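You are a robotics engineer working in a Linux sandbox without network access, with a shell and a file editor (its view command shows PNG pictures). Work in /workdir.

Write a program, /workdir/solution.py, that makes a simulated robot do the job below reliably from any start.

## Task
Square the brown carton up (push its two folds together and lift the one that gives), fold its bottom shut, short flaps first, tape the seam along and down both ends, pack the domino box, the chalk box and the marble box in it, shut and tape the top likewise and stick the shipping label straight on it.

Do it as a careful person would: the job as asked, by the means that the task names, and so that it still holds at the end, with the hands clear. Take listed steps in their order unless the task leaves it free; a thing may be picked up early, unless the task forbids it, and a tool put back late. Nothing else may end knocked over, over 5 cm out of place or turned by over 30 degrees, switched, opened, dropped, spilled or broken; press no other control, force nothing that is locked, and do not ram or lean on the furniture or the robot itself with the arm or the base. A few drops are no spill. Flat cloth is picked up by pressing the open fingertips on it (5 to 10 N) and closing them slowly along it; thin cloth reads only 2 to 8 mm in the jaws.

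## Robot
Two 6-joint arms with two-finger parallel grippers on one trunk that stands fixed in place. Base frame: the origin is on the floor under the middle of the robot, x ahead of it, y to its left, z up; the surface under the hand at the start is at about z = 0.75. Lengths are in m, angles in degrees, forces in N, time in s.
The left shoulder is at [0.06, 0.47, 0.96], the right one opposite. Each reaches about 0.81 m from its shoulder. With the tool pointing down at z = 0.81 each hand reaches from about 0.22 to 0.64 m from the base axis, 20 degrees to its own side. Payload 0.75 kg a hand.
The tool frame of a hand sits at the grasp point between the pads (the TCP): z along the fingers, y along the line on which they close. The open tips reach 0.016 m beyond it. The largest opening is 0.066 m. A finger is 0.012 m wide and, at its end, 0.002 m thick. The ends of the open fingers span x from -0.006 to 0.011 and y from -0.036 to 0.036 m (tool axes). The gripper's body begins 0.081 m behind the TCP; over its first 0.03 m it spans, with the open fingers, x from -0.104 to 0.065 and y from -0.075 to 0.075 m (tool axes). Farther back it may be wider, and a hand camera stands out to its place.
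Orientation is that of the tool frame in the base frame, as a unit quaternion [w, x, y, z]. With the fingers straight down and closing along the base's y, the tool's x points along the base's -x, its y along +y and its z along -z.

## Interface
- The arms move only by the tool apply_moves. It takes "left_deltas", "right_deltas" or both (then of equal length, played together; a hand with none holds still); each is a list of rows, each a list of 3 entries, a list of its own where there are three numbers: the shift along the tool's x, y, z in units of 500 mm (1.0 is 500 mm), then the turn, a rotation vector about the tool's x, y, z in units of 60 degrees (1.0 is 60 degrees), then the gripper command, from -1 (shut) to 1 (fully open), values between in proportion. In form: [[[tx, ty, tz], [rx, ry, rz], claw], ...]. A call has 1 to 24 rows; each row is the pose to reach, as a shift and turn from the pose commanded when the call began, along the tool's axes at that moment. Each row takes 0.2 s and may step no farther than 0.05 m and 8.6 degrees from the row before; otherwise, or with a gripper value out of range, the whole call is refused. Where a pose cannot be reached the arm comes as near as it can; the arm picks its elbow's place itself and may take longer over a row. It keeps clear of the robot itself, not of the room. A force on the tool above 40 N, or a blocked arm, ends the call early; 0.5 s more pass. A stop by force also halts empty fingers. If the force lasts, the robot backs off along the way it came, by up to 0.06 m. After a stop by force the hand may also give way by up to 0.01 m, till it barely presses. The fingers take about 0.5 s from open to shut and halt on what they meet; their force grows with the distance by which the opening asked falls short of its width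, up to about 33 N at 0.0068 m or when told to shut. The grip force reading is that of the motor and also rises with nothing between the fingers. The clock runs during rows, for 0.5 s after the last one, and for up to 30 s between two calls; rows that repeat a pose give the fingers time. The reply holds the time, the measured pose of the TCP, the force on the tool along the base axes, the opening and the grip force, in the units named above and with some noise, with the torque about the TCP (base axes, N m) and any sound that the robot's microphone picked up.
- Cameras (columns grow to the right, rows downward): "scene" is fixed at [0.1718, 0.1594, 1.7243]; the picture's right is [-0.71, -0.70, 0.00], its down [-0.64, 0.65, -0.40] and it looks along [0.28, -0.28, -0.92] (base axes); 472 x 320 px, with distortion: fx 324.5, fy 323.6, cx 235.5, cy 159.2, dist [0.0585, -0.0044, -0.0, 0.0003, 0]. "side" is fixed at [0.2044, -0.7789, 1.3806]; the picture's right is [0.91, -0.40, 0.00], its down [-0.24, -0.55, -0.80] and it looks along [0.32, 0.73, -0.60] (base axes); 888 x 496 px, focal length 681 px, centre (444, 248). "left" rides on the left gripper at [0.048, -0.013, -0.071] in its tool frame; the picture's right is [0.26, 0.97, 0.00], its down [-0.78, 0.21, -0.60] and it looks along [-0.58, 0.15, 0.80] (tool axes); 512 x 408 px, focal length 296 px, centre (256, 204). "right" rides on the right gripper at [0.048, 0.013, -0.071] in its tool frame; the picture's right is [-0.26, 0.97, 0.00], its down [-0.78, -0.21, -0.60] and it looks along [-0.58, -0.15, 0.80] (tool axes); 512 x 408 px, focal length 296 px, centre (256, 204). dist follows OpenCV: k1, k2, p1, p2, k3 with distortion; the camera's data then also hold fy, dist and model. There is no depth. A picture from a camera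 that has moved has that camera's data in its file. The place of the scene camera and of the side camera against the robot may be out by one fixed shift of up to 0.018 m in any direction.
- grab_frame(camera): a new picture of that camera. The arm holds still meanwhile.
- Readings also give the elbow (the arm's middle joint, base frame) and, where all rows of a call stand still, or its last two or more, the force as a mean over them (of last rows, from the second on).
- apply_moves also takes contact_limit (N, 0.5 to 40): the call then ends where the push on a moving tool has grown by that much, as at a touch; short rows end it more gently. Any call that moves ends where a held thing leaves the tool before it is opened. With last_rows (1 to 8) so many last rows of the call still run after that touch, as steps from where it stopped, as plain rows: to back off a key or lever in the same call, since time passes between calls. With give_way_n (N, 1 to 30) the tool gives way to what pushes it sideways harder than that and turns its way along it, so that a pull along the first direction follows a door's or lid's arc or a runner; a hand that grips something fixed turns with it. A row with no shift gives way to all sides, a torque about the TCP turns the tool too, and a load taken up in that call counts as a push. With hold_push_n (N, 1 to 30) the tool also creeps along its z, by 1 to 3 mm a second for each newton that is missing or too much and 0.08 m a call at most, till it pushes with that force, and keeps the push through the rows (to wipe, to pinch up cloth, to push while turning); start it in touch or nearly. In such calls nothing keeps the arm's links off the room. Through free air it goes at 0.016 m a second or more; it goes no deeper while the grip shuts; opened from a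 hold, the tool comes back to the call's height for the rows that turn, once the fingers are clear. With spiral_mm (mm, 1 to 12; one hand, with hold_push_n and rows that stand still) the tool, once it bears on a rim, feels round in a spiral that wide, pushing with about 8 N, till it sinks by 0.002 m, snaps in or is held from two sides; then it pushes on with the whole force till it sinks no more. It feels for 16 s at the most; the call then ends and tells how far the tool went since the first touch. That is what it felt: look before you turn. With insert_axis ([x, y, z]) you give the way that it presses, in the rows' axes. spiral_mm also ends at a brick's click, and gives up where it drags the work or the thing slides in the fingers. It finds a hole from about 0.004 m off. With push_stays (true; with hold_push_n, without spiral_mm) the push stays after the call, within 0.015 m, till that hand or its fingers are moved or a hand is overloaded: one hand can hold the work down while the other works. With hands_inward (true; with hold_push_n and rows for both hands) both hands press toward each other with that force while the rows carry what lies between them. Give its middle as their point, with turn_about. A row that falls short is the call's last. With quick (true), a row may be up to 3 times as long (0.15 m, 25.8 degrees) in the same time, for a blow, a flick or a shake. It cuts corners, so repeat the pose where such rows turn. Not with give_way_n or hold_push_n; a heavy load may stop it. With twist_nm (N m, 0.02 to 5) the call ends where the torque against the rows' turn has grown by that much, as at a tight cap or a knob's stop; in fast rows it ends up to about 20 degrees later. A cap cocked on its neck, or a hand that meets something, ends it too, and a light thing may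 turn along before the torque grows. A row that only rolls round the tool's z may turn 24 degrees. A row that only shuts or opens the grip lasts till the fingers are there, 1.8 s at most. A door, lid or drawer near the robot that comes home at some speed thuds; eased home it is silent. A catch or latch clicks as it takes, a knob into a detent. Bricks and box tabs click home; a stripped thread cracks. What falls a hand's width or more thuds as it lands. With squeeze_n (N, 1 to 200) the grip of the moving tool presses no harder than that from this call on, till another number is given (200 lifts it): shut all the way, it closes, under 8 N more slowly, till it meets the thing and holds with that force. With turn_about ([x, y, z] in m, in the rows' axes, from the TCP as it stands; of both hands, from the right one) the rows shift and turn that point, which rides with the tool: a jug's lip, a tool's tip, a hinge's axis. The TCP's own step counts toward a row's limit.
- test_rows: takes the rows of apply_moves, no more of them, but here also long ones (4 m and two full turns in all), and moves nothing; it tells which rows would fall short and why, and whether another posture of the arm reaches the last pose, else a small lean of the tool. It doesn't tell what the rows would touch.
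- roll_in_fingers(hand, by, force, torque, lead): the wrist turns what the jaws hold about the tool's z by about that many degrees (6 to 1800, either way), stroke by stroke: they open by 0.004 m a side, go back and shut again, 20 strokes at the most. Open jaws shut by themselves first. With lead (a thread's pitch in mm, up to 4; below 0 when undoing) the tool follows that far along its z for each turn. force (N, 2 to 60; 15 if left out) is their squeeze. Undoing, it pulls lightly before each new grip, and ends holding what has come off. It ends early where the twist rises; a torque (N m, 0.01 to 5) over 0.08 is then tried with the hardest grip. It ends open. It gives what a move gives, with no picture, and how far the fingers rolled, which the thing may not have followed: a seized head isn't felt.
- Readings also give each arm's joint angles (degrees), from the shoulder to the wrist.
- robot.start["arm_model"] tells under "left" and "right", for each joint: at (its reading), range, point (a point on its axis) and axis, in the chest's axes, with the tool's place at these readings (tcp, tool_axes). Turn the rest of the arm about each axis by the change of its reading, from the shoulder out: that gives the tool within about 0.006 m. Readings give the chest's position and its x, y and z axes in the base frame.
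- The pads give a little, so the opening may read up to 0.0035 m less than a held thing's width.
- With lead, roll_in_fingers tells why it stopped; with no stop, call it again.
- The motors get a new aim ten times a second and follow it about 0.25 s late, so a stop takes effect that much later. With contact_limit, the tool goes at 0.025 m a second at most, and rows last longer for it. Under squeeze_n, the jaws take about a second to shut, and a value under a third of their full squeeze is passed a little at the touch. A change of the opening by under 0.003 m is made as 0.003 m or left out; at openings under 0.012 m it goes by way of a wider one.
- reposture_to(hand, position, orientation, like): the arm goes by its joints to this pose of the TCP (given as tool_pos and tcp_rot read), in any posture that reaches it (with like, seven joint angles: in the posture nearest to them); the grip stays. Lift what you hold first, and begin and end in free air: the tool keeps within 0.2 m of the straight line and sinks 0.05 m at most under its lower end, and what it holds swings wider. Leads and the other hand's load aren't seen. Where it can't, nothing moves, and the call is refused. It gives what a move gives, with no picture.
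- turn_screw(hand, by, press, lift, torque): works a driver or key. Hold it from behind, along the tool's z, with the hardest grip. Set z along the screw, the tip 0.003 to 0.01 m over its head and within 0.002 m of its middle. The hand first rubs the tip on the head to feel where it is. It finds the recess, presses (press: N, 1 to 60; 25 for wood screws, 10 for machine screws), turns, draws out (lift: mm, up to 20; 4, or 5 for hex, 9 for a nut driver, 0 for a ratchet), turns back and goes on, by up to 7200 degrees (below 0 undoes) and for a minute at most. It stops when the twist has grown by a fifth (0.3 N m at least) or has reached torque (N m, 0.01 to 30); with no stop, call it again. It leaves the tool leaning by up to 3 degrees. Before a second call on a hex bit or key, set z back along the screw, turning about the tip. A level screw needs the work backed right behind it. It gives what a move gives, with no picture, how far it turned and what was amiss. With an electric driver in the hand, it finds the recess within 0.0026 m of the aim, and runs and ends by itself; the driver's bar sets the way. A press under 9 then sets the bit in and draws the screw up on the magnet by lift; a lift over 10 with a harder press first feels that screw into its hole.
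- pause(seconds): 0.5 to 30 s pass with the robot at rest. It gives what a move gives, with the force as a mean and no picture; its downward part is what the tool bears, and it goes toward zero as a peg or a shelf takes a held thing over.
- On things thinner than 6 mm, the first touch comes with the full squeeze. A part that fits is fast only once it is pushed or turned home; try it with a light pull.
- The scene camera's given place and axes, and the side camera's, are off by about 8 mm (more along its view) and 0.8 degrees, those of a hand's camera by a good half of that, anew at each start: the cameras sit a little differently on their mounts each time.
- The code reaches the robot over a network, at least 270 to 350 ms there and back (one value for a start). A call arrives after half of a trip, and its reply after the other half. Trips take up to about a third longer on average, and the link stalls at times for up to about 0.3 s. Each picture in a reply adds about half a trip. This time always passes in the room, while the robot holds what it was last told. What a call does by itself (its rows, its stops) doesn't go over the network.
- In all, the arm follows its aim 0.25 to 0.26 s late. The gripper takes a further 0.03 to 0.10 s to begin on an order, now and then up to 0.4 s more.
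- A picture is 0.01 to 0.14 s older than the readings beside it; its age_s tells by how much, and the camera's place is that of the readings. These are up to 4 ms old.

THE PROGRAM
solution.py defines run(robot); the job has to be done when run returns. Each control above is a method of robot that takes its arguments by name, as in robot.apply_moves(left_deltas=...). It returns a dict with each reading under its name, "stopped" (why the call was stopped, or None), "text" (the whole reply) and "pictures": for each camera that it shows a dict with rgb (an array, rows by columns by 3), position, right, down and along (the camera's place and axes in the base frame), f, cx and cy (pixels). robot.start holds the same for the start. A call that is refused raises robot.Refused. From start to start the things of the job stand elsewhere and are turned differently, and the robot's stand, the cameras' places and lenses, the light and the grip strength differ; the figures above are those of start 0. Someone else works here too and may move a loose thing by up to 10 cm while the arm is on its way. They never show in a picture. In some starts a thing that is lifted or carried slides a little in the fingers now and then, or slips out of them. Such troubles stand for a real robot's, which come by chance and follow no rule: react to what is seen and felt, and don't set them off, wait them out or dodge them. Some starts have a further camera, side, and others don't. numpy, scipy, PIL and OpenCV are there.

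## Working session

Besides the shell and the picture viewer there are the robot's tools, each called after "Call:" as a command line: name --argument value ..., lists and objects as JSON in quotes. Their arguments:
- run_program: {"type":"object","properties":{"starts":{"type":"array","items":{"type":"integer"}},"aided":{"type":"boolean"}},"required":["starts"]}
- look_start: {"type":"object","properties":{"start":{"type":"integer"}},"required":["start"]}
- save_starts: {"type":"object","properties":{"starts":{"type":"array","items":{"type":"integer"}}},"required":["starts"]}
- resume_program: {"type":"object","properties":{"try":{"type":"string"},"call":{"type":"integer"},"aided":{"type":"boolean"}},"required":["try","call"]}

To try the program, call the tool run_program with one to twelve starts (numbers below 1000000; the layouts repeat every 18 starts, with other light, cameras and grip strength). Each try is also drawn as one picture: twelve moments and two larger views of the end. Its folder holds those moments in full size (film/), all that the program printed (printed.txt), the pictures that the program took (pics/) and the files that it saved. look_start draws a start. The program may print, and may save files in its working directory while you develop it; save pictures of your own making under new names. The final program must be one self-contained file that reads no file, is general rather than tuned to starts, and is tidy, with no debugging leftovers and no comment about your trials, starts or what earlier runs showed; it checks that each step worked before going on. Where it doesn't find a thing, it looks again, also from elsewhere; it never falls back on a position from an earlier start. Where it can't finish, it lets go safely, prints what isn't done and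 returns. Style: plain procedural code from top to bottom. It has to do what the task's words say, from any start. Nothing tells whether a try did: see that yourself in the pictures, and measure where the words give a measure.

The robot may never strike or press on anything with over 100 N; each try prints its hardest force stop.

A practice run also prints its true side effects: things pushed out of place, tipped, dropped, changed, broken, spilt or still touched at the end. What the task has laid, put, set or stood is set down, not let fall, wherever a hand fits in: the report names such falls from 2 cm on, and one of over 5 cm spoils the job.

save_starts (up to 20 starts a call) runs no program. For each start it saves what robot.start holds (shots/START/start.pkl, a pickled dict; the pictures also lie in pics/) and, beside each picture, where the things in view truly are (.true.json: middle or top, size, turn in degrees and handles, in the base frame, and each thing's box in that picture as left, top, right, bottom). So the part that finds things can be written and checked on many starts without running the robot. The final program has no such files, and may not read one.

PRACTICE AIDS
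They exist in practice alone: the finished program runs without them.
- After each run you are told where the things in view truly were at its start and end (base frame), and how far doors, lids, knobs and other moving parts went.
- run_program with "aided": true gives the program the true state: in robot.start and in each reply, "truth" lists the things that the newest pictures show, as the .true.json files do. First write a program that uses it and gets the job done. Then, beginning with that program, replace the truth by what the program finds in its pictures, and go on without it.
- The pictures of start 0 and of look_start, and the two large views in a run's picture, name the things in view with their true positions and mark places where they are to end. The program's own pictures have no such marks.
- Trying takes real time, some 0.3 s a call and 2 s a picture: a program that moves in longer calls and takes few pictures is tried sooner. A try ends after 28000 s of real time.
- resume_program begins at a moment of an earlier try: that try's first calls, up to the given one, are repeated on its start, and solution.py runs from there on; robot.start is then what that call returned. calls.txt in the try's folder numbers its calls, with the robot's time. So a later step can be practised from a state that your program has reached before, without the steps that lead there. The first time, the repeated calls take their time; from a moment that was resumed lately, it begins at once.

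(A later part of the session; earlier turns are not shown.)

```bash
cd /workdir && cat src/f_look.py src/g_square.py
```

```text
# ---------------------------------------------------------------- looking

def look(hand, point, far=0.3, lean=30, side=None, without=()):
    """A picture of a point from about `far`, `lean` degrees from straight above it, if given toward `side`."""
    other, boxes = body(OTHER[hand], joints(OTHER[hand])), room(*without)
    mount_p, mount_R = S[hand]['mount']
    options = []
    for slant in range(0, 81, 16):
        for azimuth in range(0, 360 if slant else 1, 30):
            way = heading(azimuth) * sind(slant) + Z * cosd(slant)
            sight = np.linspace(point + way * 0.1, point + way * far, 8)
            price = ((slant - lean) / 30) ** 2 + (0 if side is None else 2 * (1 - heading(azimuth) @ side))
            price += 3 * (apart((sight, np.zeros(8)), other) < 0.05) + 3 * (clearance((sight, 0), boxes) < 0.01)
            for roll in range(0, 360, 40):
                R = axes_zy(-way, heading(roll)) @ turn(X * -12) @ mount_R.T
                for scale in (1, 0.8):
                    target = point + way * far * scale - R @ mount_p, R, 1.0
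                    q = inverse(hand, *target[:2], near=S[hand]['aim'], margin=8)
                    if q is not None and apart(body(hand, q, 1.0), other) > 0.05:
                        options.append((price + 3 * (1 - scale) + 0.1 * effort(q, S[hand]['aim']), target))
    _, way = choose(hand, options, lambda target: [target], boxes, 0.04)
    travel(hand, way[0], 1.0)
    return still_picture(hand)


def still_picture(hand):
    """A picture once the arm has come to rest."""
    call('pause', seconds=0.5)
    return picture(hand)


def find(name):
    """Look for a box, the label or the gun: first where it was last seen, then all over the table."""
    hand = 'right' if name == 'gun' else 'left'
    places = [(hand, S['things'].pop(name)[:3] + Z * 0.04)] if name in S['things'] else []
    places += [(h, np.array([x, -SIDE[h] * y, S['table'] + 0.04])) for h in (hand, OTHER[hand])
               for x, y in ((0.45, 0.35), (0.45, 0.6), (0.45, 0.1), (0.3, 0.3), (0.6, 0.3))]
    shots = []
    for hand, point in places:
        shots.append(look(hand, point, 0.3, 10))
        if locate(name, shots):
            shots.append(look(hand, S['things'][name][:3] + Z * 0.04, 0.24, 20))
            if locate(name, shots[-2:]):
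                return
            del S['things'][name]
    raise Failed(f'the {name} was not found')


def find_large(name, shots, guess, yaws, steps, bare=0.0):
    """Find the flat carton or the stand by their edges, with more pictures if need be."""
    model = model_of(name)
    for hand in (*HANDS, None):
        places = edge_places(best_shots(shots, model(guess), 5), model, guess, yaws, 0.18, 5, bare)
        x, strength, total = best_fit(name, shots, places, steps)
        if strength > 0.8 and total > 150:
            S['things'][name] = x
            return
        if hand:
            shots = shots + [look(hand, guess[:3] + Z * 0.05, 0.4)]
    raise Failed(f'the {name} was not found')


def survey():
    """Calibrate the arms and find all things of the job, and the bare part of the table."""
    shots = calibrate()
    S['table'] += float(np.median([S['things'][name][2] - BOARD - S['table'] for name in TOPS if locate(name, shots)] or [0]))
    bare = cv2.morphologyEx((colour_map(shots, WOOD, S['table']) > 0.4).astype(np.uint8), cv2.MORPH_CLOSE, np.ones((3, 3)))
    S['bare'] = cv2.distanceTransform(bare, cv2.DIST_L2, 3) * CELL
    find_large('stand', shots, np.array([0.7, -0.15, S['table'], 0]), (-8, 0, 8), [0.001, 0.001, 0, 0.4])
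    find_large('carton', shots, np.r_[0.42, -0.18, S['table'] + 0.006, 90, 0, 90, 2, np.zeros(8)], range(48, 136, 6),
               [0.001, 0.001, 0, 0.3] + [0] * 11, 0.085)
    for name in TOPS:
        if name not in S['things']:
            find(name)


def flap_angle(shots, x, k, angles):
    """The angle at which one flap of the carton agrees best with the pictures."""
    steps, scores = [slopes(shot, 1.6) for shot in shots], []
    for angle in angles:
        blocks = moved((np.zeros(3), carton_blocks(np.r_[x[:k], angle, x[k + 1:]])), x[:3], carton_axes(x))[1]
        shape = block_edges(blocks[k - NEAR + 4]), blocks
        found = [edge_strength(shot, step, project(shot, shape[0][in_sight(shot, shape)])) for shot, step in zip(shots, steps)]
        scores.append(sum((strength - 0.6 * seen).sum() for strength, seen in found))
    return angles[int(np.argmax(scores))]


def see_carton(hands=HANDS, flaps=(), shear=False, guesses=(), reach=0.12):
    """Look at the carton and correct its place, the angles of the given flaps and, if asked, that of its walls."""
    model, x = model_of('carton'), S['things']['carton']
    middle = x[:3] + Z * 0.03
    steps = np.r_[0.001, 0.001, 0.0004, 0.4, 0, 0, 0.6 * shear, [1.0 * (k in flaps) for k in range(NEAR, NEAR + 8)]]
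    shots = [look(hand, middle, 0.34, 35, unit([-0.3, -SIDE[hand], 0])) for hand in hands]
    for side in (-X, None, None):
        places = [x, *guesses] + (edge_places(shots, model, x, x[YAW] + np.arange(-18, 19, 6), reach, 3) if reach else [])
        found = best_fit('carton', shots, places, steps)[0]
        for k in flaps:
            found[k] = flap_angle(shots, found, k, np.arange(-72, 112, 3))
        found, strength, total = refine(shots, model, found, steps, others_than('carton'), (1.6, 1.2, 0.9))
        if strength > 0.9 and total > 100:
            S['things']['carton'] = found
            return shots
        shots.append(look(hands[len(shots) % len(hands)], middle, 0.4, 10 * len(shots), side))
    raise Failed('the carton was not seen where it should be')


def still_there(name, hands):
    """Check from where the hands are that a thing has not moved, and correct its place. If it has, find it anew."""
    x, model, shots = S['things'][name], model_of(name), [still_picture(hand) for hand in hands]
    places = [x] + edge_places(shots, model, x, x[YAW] + np.arange(-12, 13, 6), 0.12, 3)
    found, strength, _ = best_fit(name, shots, places, np.r_[0.001, 0.001, 0, 0.4, np.zeros(len(x) - 4)])
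    if strength > (0.9 if name == 'carton' else 1.6) and norm(found[:2] - x[:2]) < 0.006 and abs(found[YAW] - x[YAW]) < 4:
        S['things'][name] = found
        return True
    if name == 'carton':
        see_carton()
    else:
        find(name)
    return False


def approach(hand, poses, without=('carton',)):
    """Take an arm to the first of the poses, in a posture that serves for all of them."""
    way = choose(hand, [(0, poses)], list, room(*without))[1]
    travel(hand, way[0], poses[0][2])


def reach_for(name, hand, options, poses_of):
    """Take a hand to the first pose of the best (cost, option) pair that `options` gives, with the thing in its place."""
    for _ in range(4):
        option, way = choose(hand, options(), poses_of, room(name))
        make_room(hand, way)
        travel(hand, way[0], poses_of(option)[0][2])
        if still_there(name, [hand]):
            break
    return option


# ---------------------------------------------------------------- squaring the carton up

CORNER = {'left': np.array([-0.003, 0, TIP]), 'right': np.array([0.008, 0, TIP])}      # the tips' edges that face each other


def work_spot():
    """Where the carton is worked on: clear of the robot's base, and on the table in front of the stand."""
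    return np.array([max(0.405, S['things']['stand'][0] - 0.31), -0.16, S['table']])


def lying(foot, yaw, angle):
    """The place of the carton that lies on the long wall whose middle is at `foot`."""
    middle = foot - heading(yaw) * WIDE * cosd(angle) + Z * (CARD + WIDE * sind(angle))
    return np.r_[middle, yaw, 0, 90, angle, np.zeros(8)]


def foot_of(x):
    return np.r_[(x[:3] + heading(x[YAW]) * WIDE * cosd(x[SHEAR]))[:2], S['table']]


def on_fold(hand, foot, yaw, angle, grasp, out=0.0, up=0.0, force=0.0):
    """A hand's pose on its fold of the lying carton. The left one presses along the table, the right one toward it.

    At first the left tip stands on the table and meets the lower layer, while the right one leans over the upper layer."""
    u, (aside, lean, slant, spin) = heading(yaw), grasp
    foot = foot - np.cross(u, Z) * aside
    if hand == 'left':
        lean += (47 - lean) * ramp(angle, 45, 88)
        R = turn(u * -slant * ramp(angle, 88, 45)) @ axes_zx(-Z * cosd(lean) - u * sind(lean), u) @ about_z(spin * ramp(angle, 70, 35))
        point = foot + u * (LONG + out + 0.002 * ramp(angle, 40, 70)) + Z * (0.01 * sind(lean) + 0.005 * ramp(angle, 24, 34) + up)
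        return (*placed(point, R, CORNER[hand]), -1.0, -u * force - Z * 4 * ramp(angle, 30, 20) * (up == 0))
    lean, wall = 8 * ramp(angle, 60, 25), Z * sind(angle) - u * cosd(angle)
    point = foot - u * (LONG + out) + wall * 2 * WIDE + Z * (0.003 * ramp(angle, 30, 80) - 0.001 + up)
    push = force * unit(u * LONG - wall * WIDE) - wall * force * ramp(angle, 70, 90) * ramp(angle, 160, 100)
    return (*placed(point, axes_zx(-u * sind(lean) - Z * cosd(lean), u), CORNER[hand]), claw(0.03), push)


def opening(x, angle, plan, **how):
    """Both hands' poses while the carton opens and is steered to the plan's goal, where it lies across the table."""
    goal, grasp = plan
    part = ramp(angle, max(x[SHEAR], 30), 80)
    yaw = x[YAW] + part * (90 - x[YAW])
    fold = (1 - part) * (foot_of(x) + heading(x[YAW]) * (LONG + 0.005)) + part * (goal + Y * LONG)
    return {hand: on_fold(hand, fold - heading(yaw) * LONG, yaw, angle, grasp, **how) for hand in HANDS}


def ready(x, plan, up):
    """Both hands' poses beside the folds."""
    return dict(left=opening(x, x[SHEAR], plan, up=up)['left'], right=opening(x, x[SHEAR], plan, up=up, out=0.011)['right'])


def plan_opening(x):
    """Where to take the carton and how to set the left hand on it; and the arms' first joint angles."""
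    boxes, best = room('carton', 'table'), (np.inf, None, None)
    grasps = list(product((0, 0.025, -0.025), (6, 15, 22), (0, 12, 24, 36), (0, 30, -30, 60, -60)))
    goals = [np.array([work_spot()[0] + far, (x[1] + work_spot()[1]) / 2 + aside, S['table']])
             for far in (0.01, -0.02) for aside in (0, 0.025, -0.025, 0.05, -0.05)]
    for goal in goals:
        bent = model_of('carton')(lying(goal, 90, 135))[0].mean(1)
        crowded = 6 * ramp(clearance((bent, 0), boxes), 0.03, -0.01) ** 2 + 8 * norm(goal - goals[0])
        for grasp in grasps:
            price, plan = crowded + np.abs(np.subtract(grasp, [0, 15, 0, 0])) @ [16, 0.03, 0.02, 0.012], (goal, grasp)
            if price < best[0]:
                poses = [ready(x, plan, up) for up in (0.07, 0)]
                poses += [opening(x, angle, plan) for angle in (30, 45, 60, 74, 88)]
                rated = {'left': rate('left', [both['left'] for both in poses], boxes, 0.012),
                         'right': rate('right', [both['right'] for both in poses + [opening(x, 135, plan)]], boxes, 0.012)}
                best = min(best, (price + rated['left'][0] + rated['right'][0], plan, rated), key=lambda entry: entry[0])
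    check(best[1], 'the hands cannot get at the folds of the carton')
    return best[1], {hand: way[0] for hand, (_, way) in best[2].items()}


def overbend(foot, yaw, grasp, start, goal):
    """Bend the walls on past square with the right hand and hold them there, so that they stay square."""
    def bent(angle, force=7.5, **how):
        return dict(right=on_fold('right', foot, yaw, angle, grasp, force=force, **how))

    sweep(bent, start, goal, 4, hold=1)
    call('pause', seconds=8)
    sweep(lambda a: bent(a, 6 * ramp(a, goal - 45, goal), up=0.012 * ramp(a, goal - 10, goal - 40),
                         out=0.012 * ramp(a, goal - 25, goal - 55)), goal, 72, 5)
    shift('right', Z * 0.05)


def open_carton():
    """Push the folds together and lift the right one. False if it stays flat."""
    for _ in range(3):
        x = S['things']['carton']
        plan, first = plan_opening(x)
        for hand in HANDS:
            travel(hand, first[hand], ready(x, plan, 0)[hand][2])
        if still_there('carton', HANDS):
            break
    x = S['things']['carton']
    move(**ready(x, plan, 0.012), step=0.02)
    move(**ready(x, plan, 0), step=0.003, hold=1)

    def holds(angle):
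        """Whether the tips are as far apart as the folds at this angle."""
        left, right = (pose(hand)[0] + pose(hand)[1] @ CORNER[hand] for hand in HANDS)
        print(DBG['n'],angle,'span %.1f'%(1000*(norm(left - right) - 2 * norm(X * LONG + heading(angle) * WIDE))),'z',np.round(1000*(A(left[2],right[2])-S['table']),1),S['read']['left_wrist_force'],S['read']['right_wrist_force'],ctext()[18:])
        return abs(norm(left - right) - 2 * norm(X * LONG + heading(angle) * WIDE)) < 0.007

    first = x[SHEAR]
    for angle, force in ((first, 1), (first, 9), (7, 14), (8, 21), (16, 20), (28, 15)):
        move(**opening(x, max(angle, first), plan, force=force), step=0.003, hold=1)
        if force > 1 and not holds(max(angle, first)):
            move(**opening(x, first, plan, force=5), step=0.008)
            move(**opening(x, first, plan, out=0.008, up=0.005), step=0.006)
            move(**ready(x, plan, 0.07))
            return False
    sweep(lambda angle: opening(x, angle, plan, force=14 - 6.5 * ramp(angle, 35, 85)), max(28, first), 88, 3, hold=1)
    holds(88)
    S['things']['carton'] = lying(plan[0], 90, 90)
    shift('left', Y * 0.012 + Z * 0.02, step=0.008)
    shift('left', Y * 0.07 + Z * 0.17)
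    overbend(plan[0], 90, plan[1], 88, 135)
    return True


def square_up():
    for _ in range(4):
        open_carton()
        x = S['things']['carton']
        see_carton(shear=True, guesses=[lying(foot_of(x), x[YAW], angle) for angle in (2, 20, 40, 60, 76, 104)])
        x = S['things']['carton']
        if x[SHEAR] > 60:
            return
        S['things']['carton'] = lying(foot_of(x), x[YAW], x[SHEAR] if x[SHEAR] > 8 else 2)
    raise Failed('the carton does not come square')
```

```bash
cd /workdir && cat src/h_turn.py src/i_fold.py dev/dbg.py dev/dry.py dev/mocks.py dev/e45.py dev/all.txt dev/u.py dev/mk.sh
```

```text
# ---------------------------------------------------------------- turning the carton

WORK_YAW = -15      # the heading of the seam at the work spot


def upright(closed):
    """The place of the carton at the work spot, with an open end up and the other one open or closed."""
    height = HIGH + (0.002 if closed else FLAP)
    return np.r_[work_spot() + Z * height, WORK_YAW, 0, 0, 90, np.zeros(4), np.full(4, 90 * closed)]


def carton_points(x):
    """Points on the carton's edges, in its own axes."""
    return shape_of(carton_blocks(x))[0][:, 0]


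def carrying(x, goal, axes):
    """The carton's middle and axes on a low way to the goal, where it has the given axes."""
    points, spin = carton_points(x), turn_of(axes @ carton_axes(x).T)
    parts = np.linspace(0, 1, int(max(norm(spin) / 6.5, norm(goal[:2] - x[:2]) / 0.02)) + 2)[1:]
    way = []
    for part, lift in [(0, 0.01), (0, 0.022), *((f, 0.035) for f in (0, *parts)), (1, 0.022), (1, 0.012), (1, 0.005), (1, -0.001)]:
        R = turn(spin * part) @ carton_axes(x)
        way.append((np.r_[x[:2] + part * (goal[:2] - x[:2]), S['table'] + lift - (points @ R[2]).min()], R))
    return way


def carry_carton(goal):
    """Pinch a flap of the carton's working end and stand the carton at the goal. False if it was lost on the way."""
    def pinch(k, side, sense):
        centre, R, _ = carton_blocks(S['things']['carton'])[4 + k - NEAR]
        return centre + R[:, 2] * (FLAP / 2 - 0.018), axes_zy(R[:, 1] * sind(side) - R[:, 2] * cosd(side), R[:, 0] * sense)

    def poses_of(option, every=4):
        x, (p, R) = S['things']['carton'], pinch(*option[1:4])
        at, axes = x[:3] + carton_axes(x) @ p, carton_axes(x) @ R
        axes = axes_zy(axes[:, 2] - Z * option[4], axes[:, 1])
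        way = carrying(x, goal, about_z(goal[YAW] + option[0]))
        return [(at - axes[:, 2] * 0.06, axes, claw(0.04)), (at, axes, claw(0.04))] + [(c + K @ p, K @ R, -1.0) for c, K in way[::-every][::-1]]

    def options():
        x, found = S['things']['carton'], []
        points, blocks = carton_points(x), carton_blocks(x)
        for half in (0, 180):
            way = carrying(x, goal, about_z(goal[YAW] + half))
            crowded = 6 * ramp(min(clearance((c + points @ K.T, 0), room('carton', 'table')) for c, K in way), 0.03, -0.01) ** 2
            for k, side, sense, dip in product((NEAR, FAR, LEFT, RIGHT), (0, 25, -25), (1, -1), (0, 0.14)):
                p, R = pinch(k, side, sense)
                free = clearance((p + gripper_points(0.04) @ R.T, 0), blocks[:4 + k - NEAR] + blocks[5 + k - NEAR:])
                if free > 0.008 and (carton_axes(x) @ p)[2] > 0.04 and abs(x[k]) < 20:
                    found.append((crowded + len(way) / 20 + dip, (half, k, side, sense, dip)))
        return found

    poses = poses_of(reach_for('carton', 'right', options, poses_of), 1)
    move(right=poses[0])
    move(right=poses[1], step=0.015, hold=1)
    set_grip('right', -1, hold=4, squeeze_n=200)
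    held = 0.001 < gap('right') < 0.008 and follow(right=poses[2:], hold=1) and gap('right') > 0.001
    set_grip('right', claw(0.03))
    if held:
        S['things']['carton'] = goal
    shift('right', -aim('right')[1][:, 2] * 0.07)
    return held


def stand_on_flaps():
    """Stand the squared carton at the work spot with the end up that faced the robot: its bottom."""
    x = S['things']['carton']
    S['things']['carton'] = np.r_[x[:3], x[YAW] - 180, 0, 90, 180 - x[SHEAR], np.zeros(8)]
    check(carry_carton(upright(False)), 'lost')
    see_carton(shear=True, flaps=(NEAR, FAR, LEFT, RIGHT))


# ---------------------------------------------------------------- folding the flaps

def seam():
    """The upright carton's middle, the way along its seam toward the robot, and the way across it to the left."""
    x = S['things']['carton']
    return x[:3], -heading(x[YAW]), heading(x[YAW] + 90)


def outward(k):
    return heading(S['things']['carton'][YAW] + (180, 0, 90, -90)[k - NEAR])


def on_flap(k, angle, far, off=0.002):
    """The point `far` from the fold of a flap that stands at `angle`, and `off` outside its middle plane."""
    out = outward(k)
    hinge = seam()[0] + (out * (WIDE + CARD / 2) + Z * HIGH if k >= LEFT else out * (LONG + CARD / 2) + Z * (HIGH - CARD))
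    return hinge + (Z * cosd(angle) - out * sind(angle)) * far + (out * cosd(angle) + Z * sind(angle)) * off


def leaning(near, left):
    """The direction of fingers whose hand leans by these angles toward the carton's near end and to its left."""
    _, t, w = seam()
    return unit(-t * np.tan(np.radians(near)) - w * np.tan(np.radians(left)) - Z)


def note_flaps(**angles):
    for k, name in enumerate(('near', 'far', 'left', 'right'), NEAR):
        S['things']['carton'][k] = angles.get(name, S['things']['carton'][k])


def on_short_flaps(angle):
    """The shut left hand on the near flap, and the far finger of the open right hand on the far flap."""
    _, t, w = seam()
    push = {k: -(outward(k) * cosd(angle) + Z * sind(angle)) * 3 * ramp(angle, 0, 30) for k in (NEAR, FAR)}
    left = placed(on_flap(NEAR, angle, 0.056 - 0.016 * ramp(angle, 50, 100)) + w * 0.018, axes_zx(leaning(46, 0), -Z), (0.007, 0, TIP))
    right = placed(on_flap(FAR, angle, 0.056) + w * 0.018, axes_zy(leaning(-8 - 12 * ramp(angle, 20, 90), -15), t), (0.0025, -0.033, TIP))
    return dict(left=(*left, -1.0, push[NEAR]), right=(*right, 1.0, push[FAR]))


def astride(near, left, up, force=0.0):
    """The open right hand with the tip of its near finger at this place over the middle of the carton's top."""
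    middle, t, w = seam()
    point = middle + t * near + w * left + Z * (HIGH + up)
    return (*placed(point, axes_zy(leaning(-20, -15), t), (0.0025, 0.034, TIP)), 1.0, -Z * force)


def on_long_flap(k, angle):
    """The shut left hand with the flank of its fingers on the edge of a long flap, near the end."""
    _, t, w = seam()
    out, back = outward(k), unit(w + t * 0.65)
    lean, inset = (90 - 14 * ramp(angle, 45, 70), 0.022) if k == LEFT else (57 + 14 * ramp(angle, 45, 85), 0.035)
    point = on_flap(k, max(angle, 0), FLAP) + t * 0.087 + out * FLAP * sind(max(-angle, 0)) + Z * 0.005 * ramp(angle, 0, -15)
    push = (-Z * 5 - out * 1.5 * ramp(angle, 70, 45)) * ramp(angle, -5, 22)
    return (*placed(point, axes_zx(-back * sind(lean) - Z * cosd(lean), -Z), (0.008 + 0.3 * inset, 0, TIP - inset)), -1.0, push)


def fold_short_flaps():
    """Fold both short flaps in, and keep them down with the right hand."""
    first, last = on_short_flaps(-15), on_short_flaps(90)
    approach('right', [shifted(first['right'], Z * 0.04), last['right'], astride(0.047, 0.01, 0)])
    approach('left', [shifted(first['left'], Z * 0.05 + seam()[1] * 0.02), last['left'], on_long_flap(LEFT, 0), on_long_flap(RIGHT, 90)])
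    move(**first, step=0.02)
    sweep(on_short_flaps, -15, 100, 4.5, hold=1)
    move(right=astride(0.03, 0.014, 0.0025, 3), step=0.005)
    move(right=astride(0.047, 0.01, -0.0145, 5.5), step=0.005, hold=1)
    note_flaps(near=90, far=90)
    shift('left', Z * 0.09 + seam()[1] * 0.07)


def fold_long_flaps():
    """Fold the left flap and then the right one over the short ones. The left hand stays across them."""
    middle, t, w = seam()
    approach('left', [shifted(on_long_flap(LEFT, -20), Z * 0.04 + w * 0.01), on_long_flap(LEFT, 86), on_long_flap(RIGHT, 0)])
    move(left=on_long_flap(LEFT, -20), step=0.015)
    sweep(lambda angle: dict(left=on_long_flap(LEFT, angle)), -20, 55, 4, hold=1)
    move(right=astride(0.04, 0.002, 0.05), step=0.01)
    move(right=astride(0.02, 0, 0.11))
    sweep(lambda angle: dict(left=on_long_flap(LEFT, angle)), 55, 86, 4, hold=1)
    holding = (*placed(on_flap(LEFT, 90, 0.042) - t * 0.07, axes_zy(leaning(-15, -10), t), (0.0025, 0, TIP)), -1.0)
    move(right=shifted(holding, Z * 0.09))
    move(right=shifted(holding, Z * 0.008), step=0.02)
    move(right=(*holding, -Z * 11), step=0.003, hold=1)
    shift('left', Z * 0.12)
    move(left=shifted(on_long_flap(RIGHT, -10), Z * 0.03))
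    move(left=on_long_flap(RIGHT, -10), step=0.01)
    sweep(lambda angle: dict(left=on_long_flap(RIGHT, angle)), -10, 90, 4)
    shift('left', 0 * Z, -Z * 10, hold=1)
    shift('right', Z * 0.12 - w * 0.05)
    note_flaps(left=90, right=90)


# ---- dev only
import pickle, os, time, traceback
np.set_printoptions(precision=4, suppress=True, linewidth=170)
DBG={'n':0,'T':{},'now':{},'quiet':False}
START=int(os.getcwd().split('start')[-1]) if 'start' in os.getcwd() else -1
def A(*v): return np.array(v,float)
_call=call; _picture=picture
def call(name,**kw):
    r=_call(name,**kw); DBG['n']+=1
    if r.get('truth'):
        DBG['now']={t['name']:t for t in r['truth']}; DBG['T'].update(DBG['now'])
    if 'time' in r:
        extra=[l for l in r['text'].split('\n') if not l.startswith(('time','left_','right_','chest','left joints','right joints','stops so far'))]
        if extra and not DBG['quiet']: print('   >>',DBG['n'],[e[:150] for e in extra])
        with open('trace.txt','a') as f:
            where='>'.join(x.name for x in traceback.extract_stack()[:-1] if x.filename.endswith('solution.py') and x.name not in('run','play','follow','<module>','call'))
            f.write('%d t=%.0f %s %s | %s\n'%(DBG['n'],r['time'],where,' '.join('%s %s e%s F%s g%.1f'%(h[0].upper(),np.round(pose(h)[0]*1000).astype(int),np.round((pose(h)[0]-aim(h)[0])*1000).astype(int),np.round(r[h+'_wrist_force']).astype(int),gap(h)*1000) for h in HANDS if h+'_deltas' in kw),ctext()))
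    return r
def picture(hand):
    s=_picture(hand); s['n']=DBG['n']; pickle.dump(dict(s,truth=DBG.get('now'),things=dict(S['things'])),open('shot_%03d.pkl'%DBG['n'],'wb')); return s
def mark(name):
    print('MARK',name,'call',DBG['n'],'t %.0f cpu %.0f'%(S['read']['time'],time.process_time())); pickle.dump(({k:v for k,v in S.items() if k!='robot'},DBG),open(f'state_{name}.pkl','wb'))
def resume(robot,run,name):
    a,b=pickle.load(open(f'/workdir/runs/{run}/state_{name}.pkl','rb')); S.update(a); DBG.update(b); S['robot']=robot
def ctruth(T=None):
    """front wall centre, axes (u,v,w), theta, flaps from whatever truth parts are listed"""
    T=T or DBG['now']; P={n[13:]:t for n,t in T.items() if n.startswith('brown carton ') and 'pivot' in t}
    w=[P[n]['now'] for n in('left wall','right wall') if n in P]+[180-P[n]['now'] for n in('back wall',) if n in P]
    t=w[0] if w else DBG.get('theta',90); DBG['theta']=t
    e=A(-cosd(t),0,sind(t)); n=A(sind(t),0,cosd(t)); a=A(.11,0,.0015); b=A(-.11,0,.0015); U,V=X,Y
    M={'left wall':(a+.15*e,-V),'right wall':(b,-V),'back wall':(b+.15*e,-V)}
    for end,s in(('bottom',-1),('top',1)):
        M[f'front {end} flap']=(s*.0505*V,-s*U); M[f'back {end} flap']=(b+.15*e+A(.11,0,.00175)+s*.0505*V,s*U)
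        M[f'left {end} flap']=(a+.075*e+n*.00175+s*.047*V,-s*e); M[f'right {end} flap']=(b+.075*e-n*.00175+s*.047*V,s*e)
    ks=[k for k in P if k in M]
    if len(ks)<2: return None
    F=A(1,-1,1); m=np.array([M[k][0]*F for k in ks]); d=np.array([P[k]['pivot'] for k in ks])
    H=(d-d.mean(0)).T@(m-m.mean(0))+0.01*sum(np.outer(P[k]['axis'],M[k][1]*F) for k in ks)
    Uu,_,Vt=np.linalg.svd(H); R=Uu@np.diag([1,1,np.linalg.det(Uu@Vt)])@Vt
    return d.mean(0)-R@m.mean(0),R*F,t,{''.join(x[0] if x not in('back','bottom') else x[:2] for x in k.split()[:2]):P[k]['now'] for k in ks if 'flap' in k}
def ctext(T=None):
    c=ctruth(T)
    if c is None: return ''
    O,R,t,f=c; mid=O+R@A(-.075*cosd(t),0,.075*sind(t)+.0015)
    return 'C%s y%.1f up%s th%.0f %s'%(np.round(mid*1000).astype(int),wrap(yaw_of(R[:,0] if abs(R[2,0])<.7 else R[:,2]),180),np.round(np.degrees(np.arcsin(R[2]))).astype(int),t,' '.join('%s=%.0f'%kv for kv in sorted(f.items()) if abs(kv[1])>2))
def side(): call('grab_frame',camera='side')
def scene(): call('grab_frame',camera='scene')
# dry.py eN.py run:mark [run:mark ...] [-v] : runs stages() of an experiment on a kinematic mock
import sys,os,traceback,builtins
exec(open('/workdir/dev/u.py').read())
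os.makedirs('/tmp/dry',exist_ok=True); os.chdir('/tmp/dry')
exec(open('/workdir/dev/dbg.py').read()); exec(open('/workdir/dev/'+sys.argv[1]).read())
V='-v' in sys.argv; say=builtins.print
def where(): return '>'.join('%s:%d'%(x.name,x.lineno) for x in traceback.extract_stack()[:-2] if x.filename=='<string>' and x.name not in('<module>','follow','move','sweep','shift','swing_joints','stages','travel','move_exactly'))
def play(tracks,**o):
    worst={}; q5=99; lim=99; parts={n:shape_at(n)[1] for n in S['things'] if n!='carton' and n not in IGNORE}; parts['trunk']=TRUNK
    for k in range(max(map(len,tracks.values()))):
        for h,tr in tracks.items(): S[h]['aim'],S[h]['grip'],S[h]['push']=tr[min(k,len(tr)-1)]
        B={h:body(h,S[h]['aim'],S[h]['grip']) for h in HANDS}
        for h in tracks:
            q=S[h]['aim']; q5=min(q5,abs(q[4])); lim=min(lim,(q-LIMITS[:,0]).min(),(LIMITS[:,1]-q).min(),q[2]-20)
            for n,b in parts.items(): worst[h[0]+':'+n]=min(worst.get(h[0]+':'+n,9),clearance(B[h],b))
        worst['arms']=min(worst.get('arms',9),apart(*B.values()))
    DBG['t']=DBG.get('t',0)+max(map(len,tracks.values()))*.2+1
    bad=' '.join('%s=%.0f'%(k,v*1000) for k,v in worst.items() if v<0.012)+(' q5=%.0f'%q5 if q5<17 and 'travel' not in str(traceback.extract_stack()) else '')+(' lim=%.0f'%lim if lim<6 else '')
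    if bad.strip() or V: say('   ',where(),bad,[np.round(S[h]['aim']).astype(int).tolist() for h in tracks])
    return True
IGNORE=set()
def call(n,**k): return S['read']
def joints(h): return S[h]['aim']
def gap(h): return (S[h]['grip']+1)*.033
def sync(h): pass
def picture(h): return None
def see_carton_again(shots): pass
def see_carton(hands=HANDS,*a,**k):
    for hand in hands: look(hand,S['things']['carton'][:3]+Z*.03,0.34,35,unit([-0.3,-SIDE[hand],0]))
def locate(name,shots): return True
side=scene=mark=lambda *a,**k:None
if os.path.exists('/workdir/dev/mocks.py'): exec(open('/workdir/dev/mocks.py').read())
for arg in sys.argv[2:]:
    if arg[0]=='-': continue
    r,m=arg.split(':'); S.clear(); state(r,m); DBG['t']=0; t0=time.process_time(); say(r)
    try: stages(); say('    ok, robot time %.0f cpu %.0f'%(DBG['t'],time.process_time()-t0))
    except Failed as e: say('    FAILED',[(x.name,x.lineno) for x in traceback.extract_tb(e.__traceback__)][2:],e)
def still_there(name,hands): return True
_gap=gap
def gap(h): return _gap(h) if S[h]['grip']>-1 or sys._getframe(1).f_code.co_name in('body','situated') else DBG.get('held',0.003)
def rep(tag): print(tag,DBG['n'],np.round(S['things']['carton'][:3]*1000),np.round(S['things']['carton'][3:11]),ctext())
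def stages():
    square_up(); rep('square'); mark('square')
    stand_on_flaps(); rep('stand'); mark('stand')
    fold_short_flaps(); rep('short'); picture('left'); picture('right')
    fold_long_flaps(); rep('long'); mark('folded')
    see_carton(('right',),(LEFT,RIGHT)); rep('seen')
def run(robot):
    begin(robot); survey(); mark('survey')
    stages()
009_start0:survey 009_start1:survey 060_start2:survey 060_start3:survey 060_start4:survey 060_start5:survey 060_start6:survey 009_start7:survey 060_start8:survey
import os,sys
for f in sorted(os.listdir('/workdir/src')):
    if f.endswith('.py') and f[0]!='z': exec(open('/workdir/src/'+f).read())
import pickle,glob
np.set_printoptions(precision=4, suppress=True, linewidth=170)
def A(*v): return np.array(v,float)
def shots_of(run): return [pickle.load(open(f,'rb')) for f in sorted(glob.glob(f'/workdir/runs/{run}/shot_*.pkl'))]
def state(run,name):
    a,b=pickle.load(open(f'/workdir/runs/{run}/state_{name}.pkl','rb')); S.update(a); return b
def rect(s,O,a,b,na,nb,res):
    i,j=np.meshgrid(np.arange(na),np.arange(nb)); m=project(s,O+i[...,None]*res*a+j[...,None]*res*b).astype(np.float32)
    return cv2.remap(s['rgb'],m[...,0],m[...,1],cv2.INTER_CUBIC)
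def save(ims,cols=None,name='a'):
    cols=cols or len(ims); H=max(i.shape[0] for i in ims); W=max(i.shape[1] for i in ims); M=np.zeros(((len(ims)+cols-1)//cols*H,cols*W,3),np.uint8)
    for k,i in enumerate(ims):
        if i.ndim==2: i=np.dstack([i]*3)
        M[k//cols*H:k//cols*H+i.shape[0],k%cols*W:k%cols*W+i.shape[1]]=i
    cv2.imwrite(f'/workdir/v/{name}.png',M[:,:,::-1])
import json
def layout(k):
    T={}
    for f in sorted(glob.glob(f'/workdir/shots/{k}/pics/*.true.json')):
        for t in json.load(open(f))['things']: T.setdefault(t['name'],t)
    return T
def draw(shot,shapes,others=(),scale=1.0,mask=True):
    im=shot['rgb'].copy()
    if mask: im[free_view(shot)==0]//=2
    im=cv2.resize(im,None,fx=scale,fy=scale,interpolation=cv2.INTER_CUBIC)
    for sh,col in zip(shapes,[(255,0,255),(0,255,255),(255,255,0),(0,0,255)]*5):
        for a,b in (project(shot,sh[0][in_sight(shot,sh,others)])+.5)*scale-.5:
            if max(abs(a).max(),abs(b).max())<3000: cv2.line(im,tuple((a*16).astype(int)),tuple(((a+(b-a)*.5)*16).astype(int)),col,1,cv2.LINE_AA,4)
    return im
def finger_masks(s):
    p,R=s['tool']; f=FINGER+[0,s['gap']/2,0]; return [p+f@R.T,p+(f*[1,-1,1])@R.T]
#!/bin/bash
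# mk.sh experiment.py : solution.py = src (without z_) + dbg + experiment
cd /workdir; cat $(ls src/[a-y]*.py) dev/dbg.py dev/$1 > solution.py; python -m py_compile solution.py
```

```bash
cd /workdir/dev && for f in e35 e36 e37 e38; do echo "#### $f"; cat $f.py; done
```

```text
#### e35
def run(robot):
    resume(robot,'044_start1','B'); C,t,w=seam()
    G=A(0.358,-0.389,0.785); a=heading(10); b=np.cross(Z,a)
    P=G+a*GA-b*0.017-Z*0.006; R0=axes_zx(-Z,a); R=turn(a*11)@R0
    R1=gunR(-62,heading(155)); N=gpt(.1415,-.058,.029); N0=P+R0@N
    path=[placed(N0+Z*0.010*np.sqrt(1-Rk[2,2]**2),Rk,N) for _,Rk in between((P,R),(P,R1),18)]
    over=placed(C-t*0.15+Z*0.13,gunR(10,t),ROLLER)
    shift('right',Z*0.05)
    goto('right',(P-R[:,2]*0.09,R,claw(0.05)),(P,R),*path)
    move(right=(P,R),step=0.02,hold=1); gun('open'); set_grip('right',-1,hold=4); gun('shut'); picture('right'); call('pause',seconds=4); gun('wait'); picture('right')
    S['right'].update(load=GUNPTS,point=ROLLER)
    for k in(0,6,12): follow(right=path[k:k+6]); gun(k); picture('right')
    S['right'].update(weight=(Z*4.5,gpt(.027,0)))
    move(right=(path[-1][0]+Z*0.12,gunR(-75,heading(155)))); gun('lifted'); qs()
    swing_joints({'right':(A(-5,-12,112,90,35,120),-1.0)}); swing_joints({'right':(A(0,-12,105,90,20,-90),-1.0)}); gun('high')
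    reposture('right',A(0,-12,105,-90,-20,90)); gun('flipped'); qs()
    swing(right=over); show('over'); gun(); where(); side(); qs(); picture('right'); mark('gun')
    U,H=0.1135+0.012,0.0525+0.012
    def at(u,z,n,F=0*Z): return (*placed(C+t*u+Z*z,gunR(n,t),ROLLER),-1.0,F)
    if real(): return
    move(right=at(-U,0,15)); move(right=at(-U,H,15)); move(right=at(0,H,-30)); move(right=at(U,H,-60)); move(right=at(U,0,-64)); move(right=at(U,0,-30))
#### e36
def run(robot):
    resume(robot,'044_start1','B'); C,t,w=seam(); DBG['n']=129
    S['right'].update(load=GUNPTS,point=ROLLER,weight=(Z*4.5,gpt(.027,0)),grip=-1.0)
    if real(): S['read']=robot.start; sync('right')
    else: S['right']['aim']=A(0,-12,105,90,20,-90)
    over=placed(C-t*0.15+Z*0.13,gunR(10,t),ROLLER)
    for q in((0,-12,102,0,16,0),(0,-12,102,0,-16,0),(0,-12,105,-85,-40,88)):
        print(swing_joints({'right':(A(*q),-1.0)})); qs(); gun()
    swing(right=over); show('over'); gun(); where(); side(); qs(); picture('right'); mark('gun')
#### e37
def run(robot):
    resume(robot,'051_start1','gun'); C,t,w=seam()
    RO=roller_true() if real() else ROLLER; S['right']['point']=RO; print(RO)
    def at(u,z,n,F=0*Z): return (*placed(C+t*u+Z*z,gunR(n,t)@turn(Y*5),RO),-1.0,F)
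    U,H=0.1135+0.012,0.0525+0.012
    move(right=at(-U-0.012,0.0,14),step=0.02,hold=1); where('near')
    move(right=at(-U,0.0,14,t*8),step=0.003,hold=2); where('press')
    move(right=at(-U,H-0.012,14,t*8),step=0.006); where('up')
    move(right=at(-U+0.004,H+0.006,14,t*6),step=0.004); where('corner')
    move(right=at(-U+0.034,H+0.003,12),step=0.004); where('over')
    move(right=at(-U+0.034,H,8,-Z*7),step=0.004); where('press')
    move(right=at(-0.01,H,-22,-Z*8),step=0.008); where('mid'); carton()
    if real() and (gun_frame()[0]-C)@t<-0.03: return
    shift('left',Z*0.05+w*0.06+t*0.02); carton(); mark('mid')
    RL=axes_zx(leaning(t,w,10,48),-Z); onA=(*placed(C+t*0.0+w*0.060+Z*0.0523,RL,(0.007,0,TIP)),-1.0)
    goto('left',raised(onA,Z*0.04+w*0.03),onA); move(left=raised(onA,Z*0.005),step=0.02); move(left=(*onA,-Z*12),step=0.003,hold=1); show('onA','l'); carton()
    move(right=at(0.06,H,-45,-Z*9),step=0.008); where('60')
    move(right=at(U-0.012,H,-56,-Z*8),step=0.008,hold=1); where('end'); carton(); side(); mark('end')
    move(right=at(U,H-0.006,-56,-Z*4-t*2),step=0.004); where('corner')
    move(right=at(U,H-0.02,-56,-t*6),step=0.004); where('round')
    move(right=at(U,0.0,-56,-t*6),step=0.006,hold=1); where('down'); carton(); side(); scene(); mark('down')
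    for n in(-48,-40,-32,-24):
        move(right=at(U,0.0,n,-t*5),step=0.006,hold=1); where('cut')
    side()
    move(right=at(U+0.03,0.0,-30),step=0.006,hold=1); where('off'); carton(); side(); scene()
#### e38
def run(robot):
    resume(robot,'053_start1','end'); C,t,w=seam()
    RO=roller_true() if real() else ROLLER; S['right']['point']=RO; print(RO)
    def at(u,z,n,F=0*Z): return (*placed(C+t*u+Z*z,gunR(n,t)@turn(Y*5),RO),-1.0,F)
    U,H=0.1135+0.012,0.0525+0.012
    move(right=at(U+0.008,H-0.004,-54),step=0.004); where('corner')
    move(right=at(U+0.006,H-0.026,-54),step=0.004); where('round')
    move(right=at(U,H-0.026,-54,-t*10),step=0.003); where('press')
    move(right=at(U,-0.008,-54,-t*10),step=0.006,hold=1); where('down'); carton(); side(); scene(); mark('down')
    for n in(-48,-42,-36,-30):
        move(right=at(U,-0.008,n,-t*9),step=0.006,hold=1); where('cut')
        cut=real() and 'snap' in S['read']['text']
        if cut: break
    side()
    move(right=at(U+0.03,0.0,-30),step=0.006,hold=1); where('off'); carton()
    if real() and not cut: return
    move(right=at(U+0.01,0.11,-25)); shift('left',Z*0.08+w*0.06+t*0.06); mark('cut')
    swing(left=(A(.36,.15,1.1),axes_zx(leaning(t,w,10,35),-Z)))
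    for q in((0,-12,102,0,-16,0),(0,-12,102,0,16,0),(-10,-12,122,90,55,130)): swing_joints({'right':(A(*q),-1.0)})
    scene(); side()
    G=A(0.358,-0.389,0.785); a=heading(10); b=np.cross(Z,a)
    P=G+a*(GA+0.004)-b*0.017-Z*0.003; R0=axes_zx(-Z,a); R=turn(a*11)@R0
    R1=gunR(-62,heading(155)); N=gpt(.1415,-.058,.029); N0=P+R0@N
    path=[placed(N0+Z*0.010*np.sqrt(1-Rk[2,2]**2),Rk,N) for _,Rk in between((P,R),(P,R1),18)]
    swing(right=(path[-1][0]+Z*0.10,gunR(-75,heading(155)))); move(right=path[-1],step=0.02); gun('down')
    S['right']['weight']=(0*Z,0*Z)
    follow(right=path[::-1]+[(P,R)],hold=1); gun('laid'); set_grip('right',claw(0.05),hold=3); gun('open'); empty('right')
    move(right=(P-R[:,2]*0.1,R)); mark('back')
    set_grip('left',1.0); goto('left',look_pose('left',C+t*0.2+Z*0.13+w*0.03,C+t*0.11+Z*0.02,Z)); picture('left')
    goto('right',look_pose('right',C-t*0.17+Z*0.14-w*0.08,C-t*0.11+Z*0.02,w)); picture('right')
```

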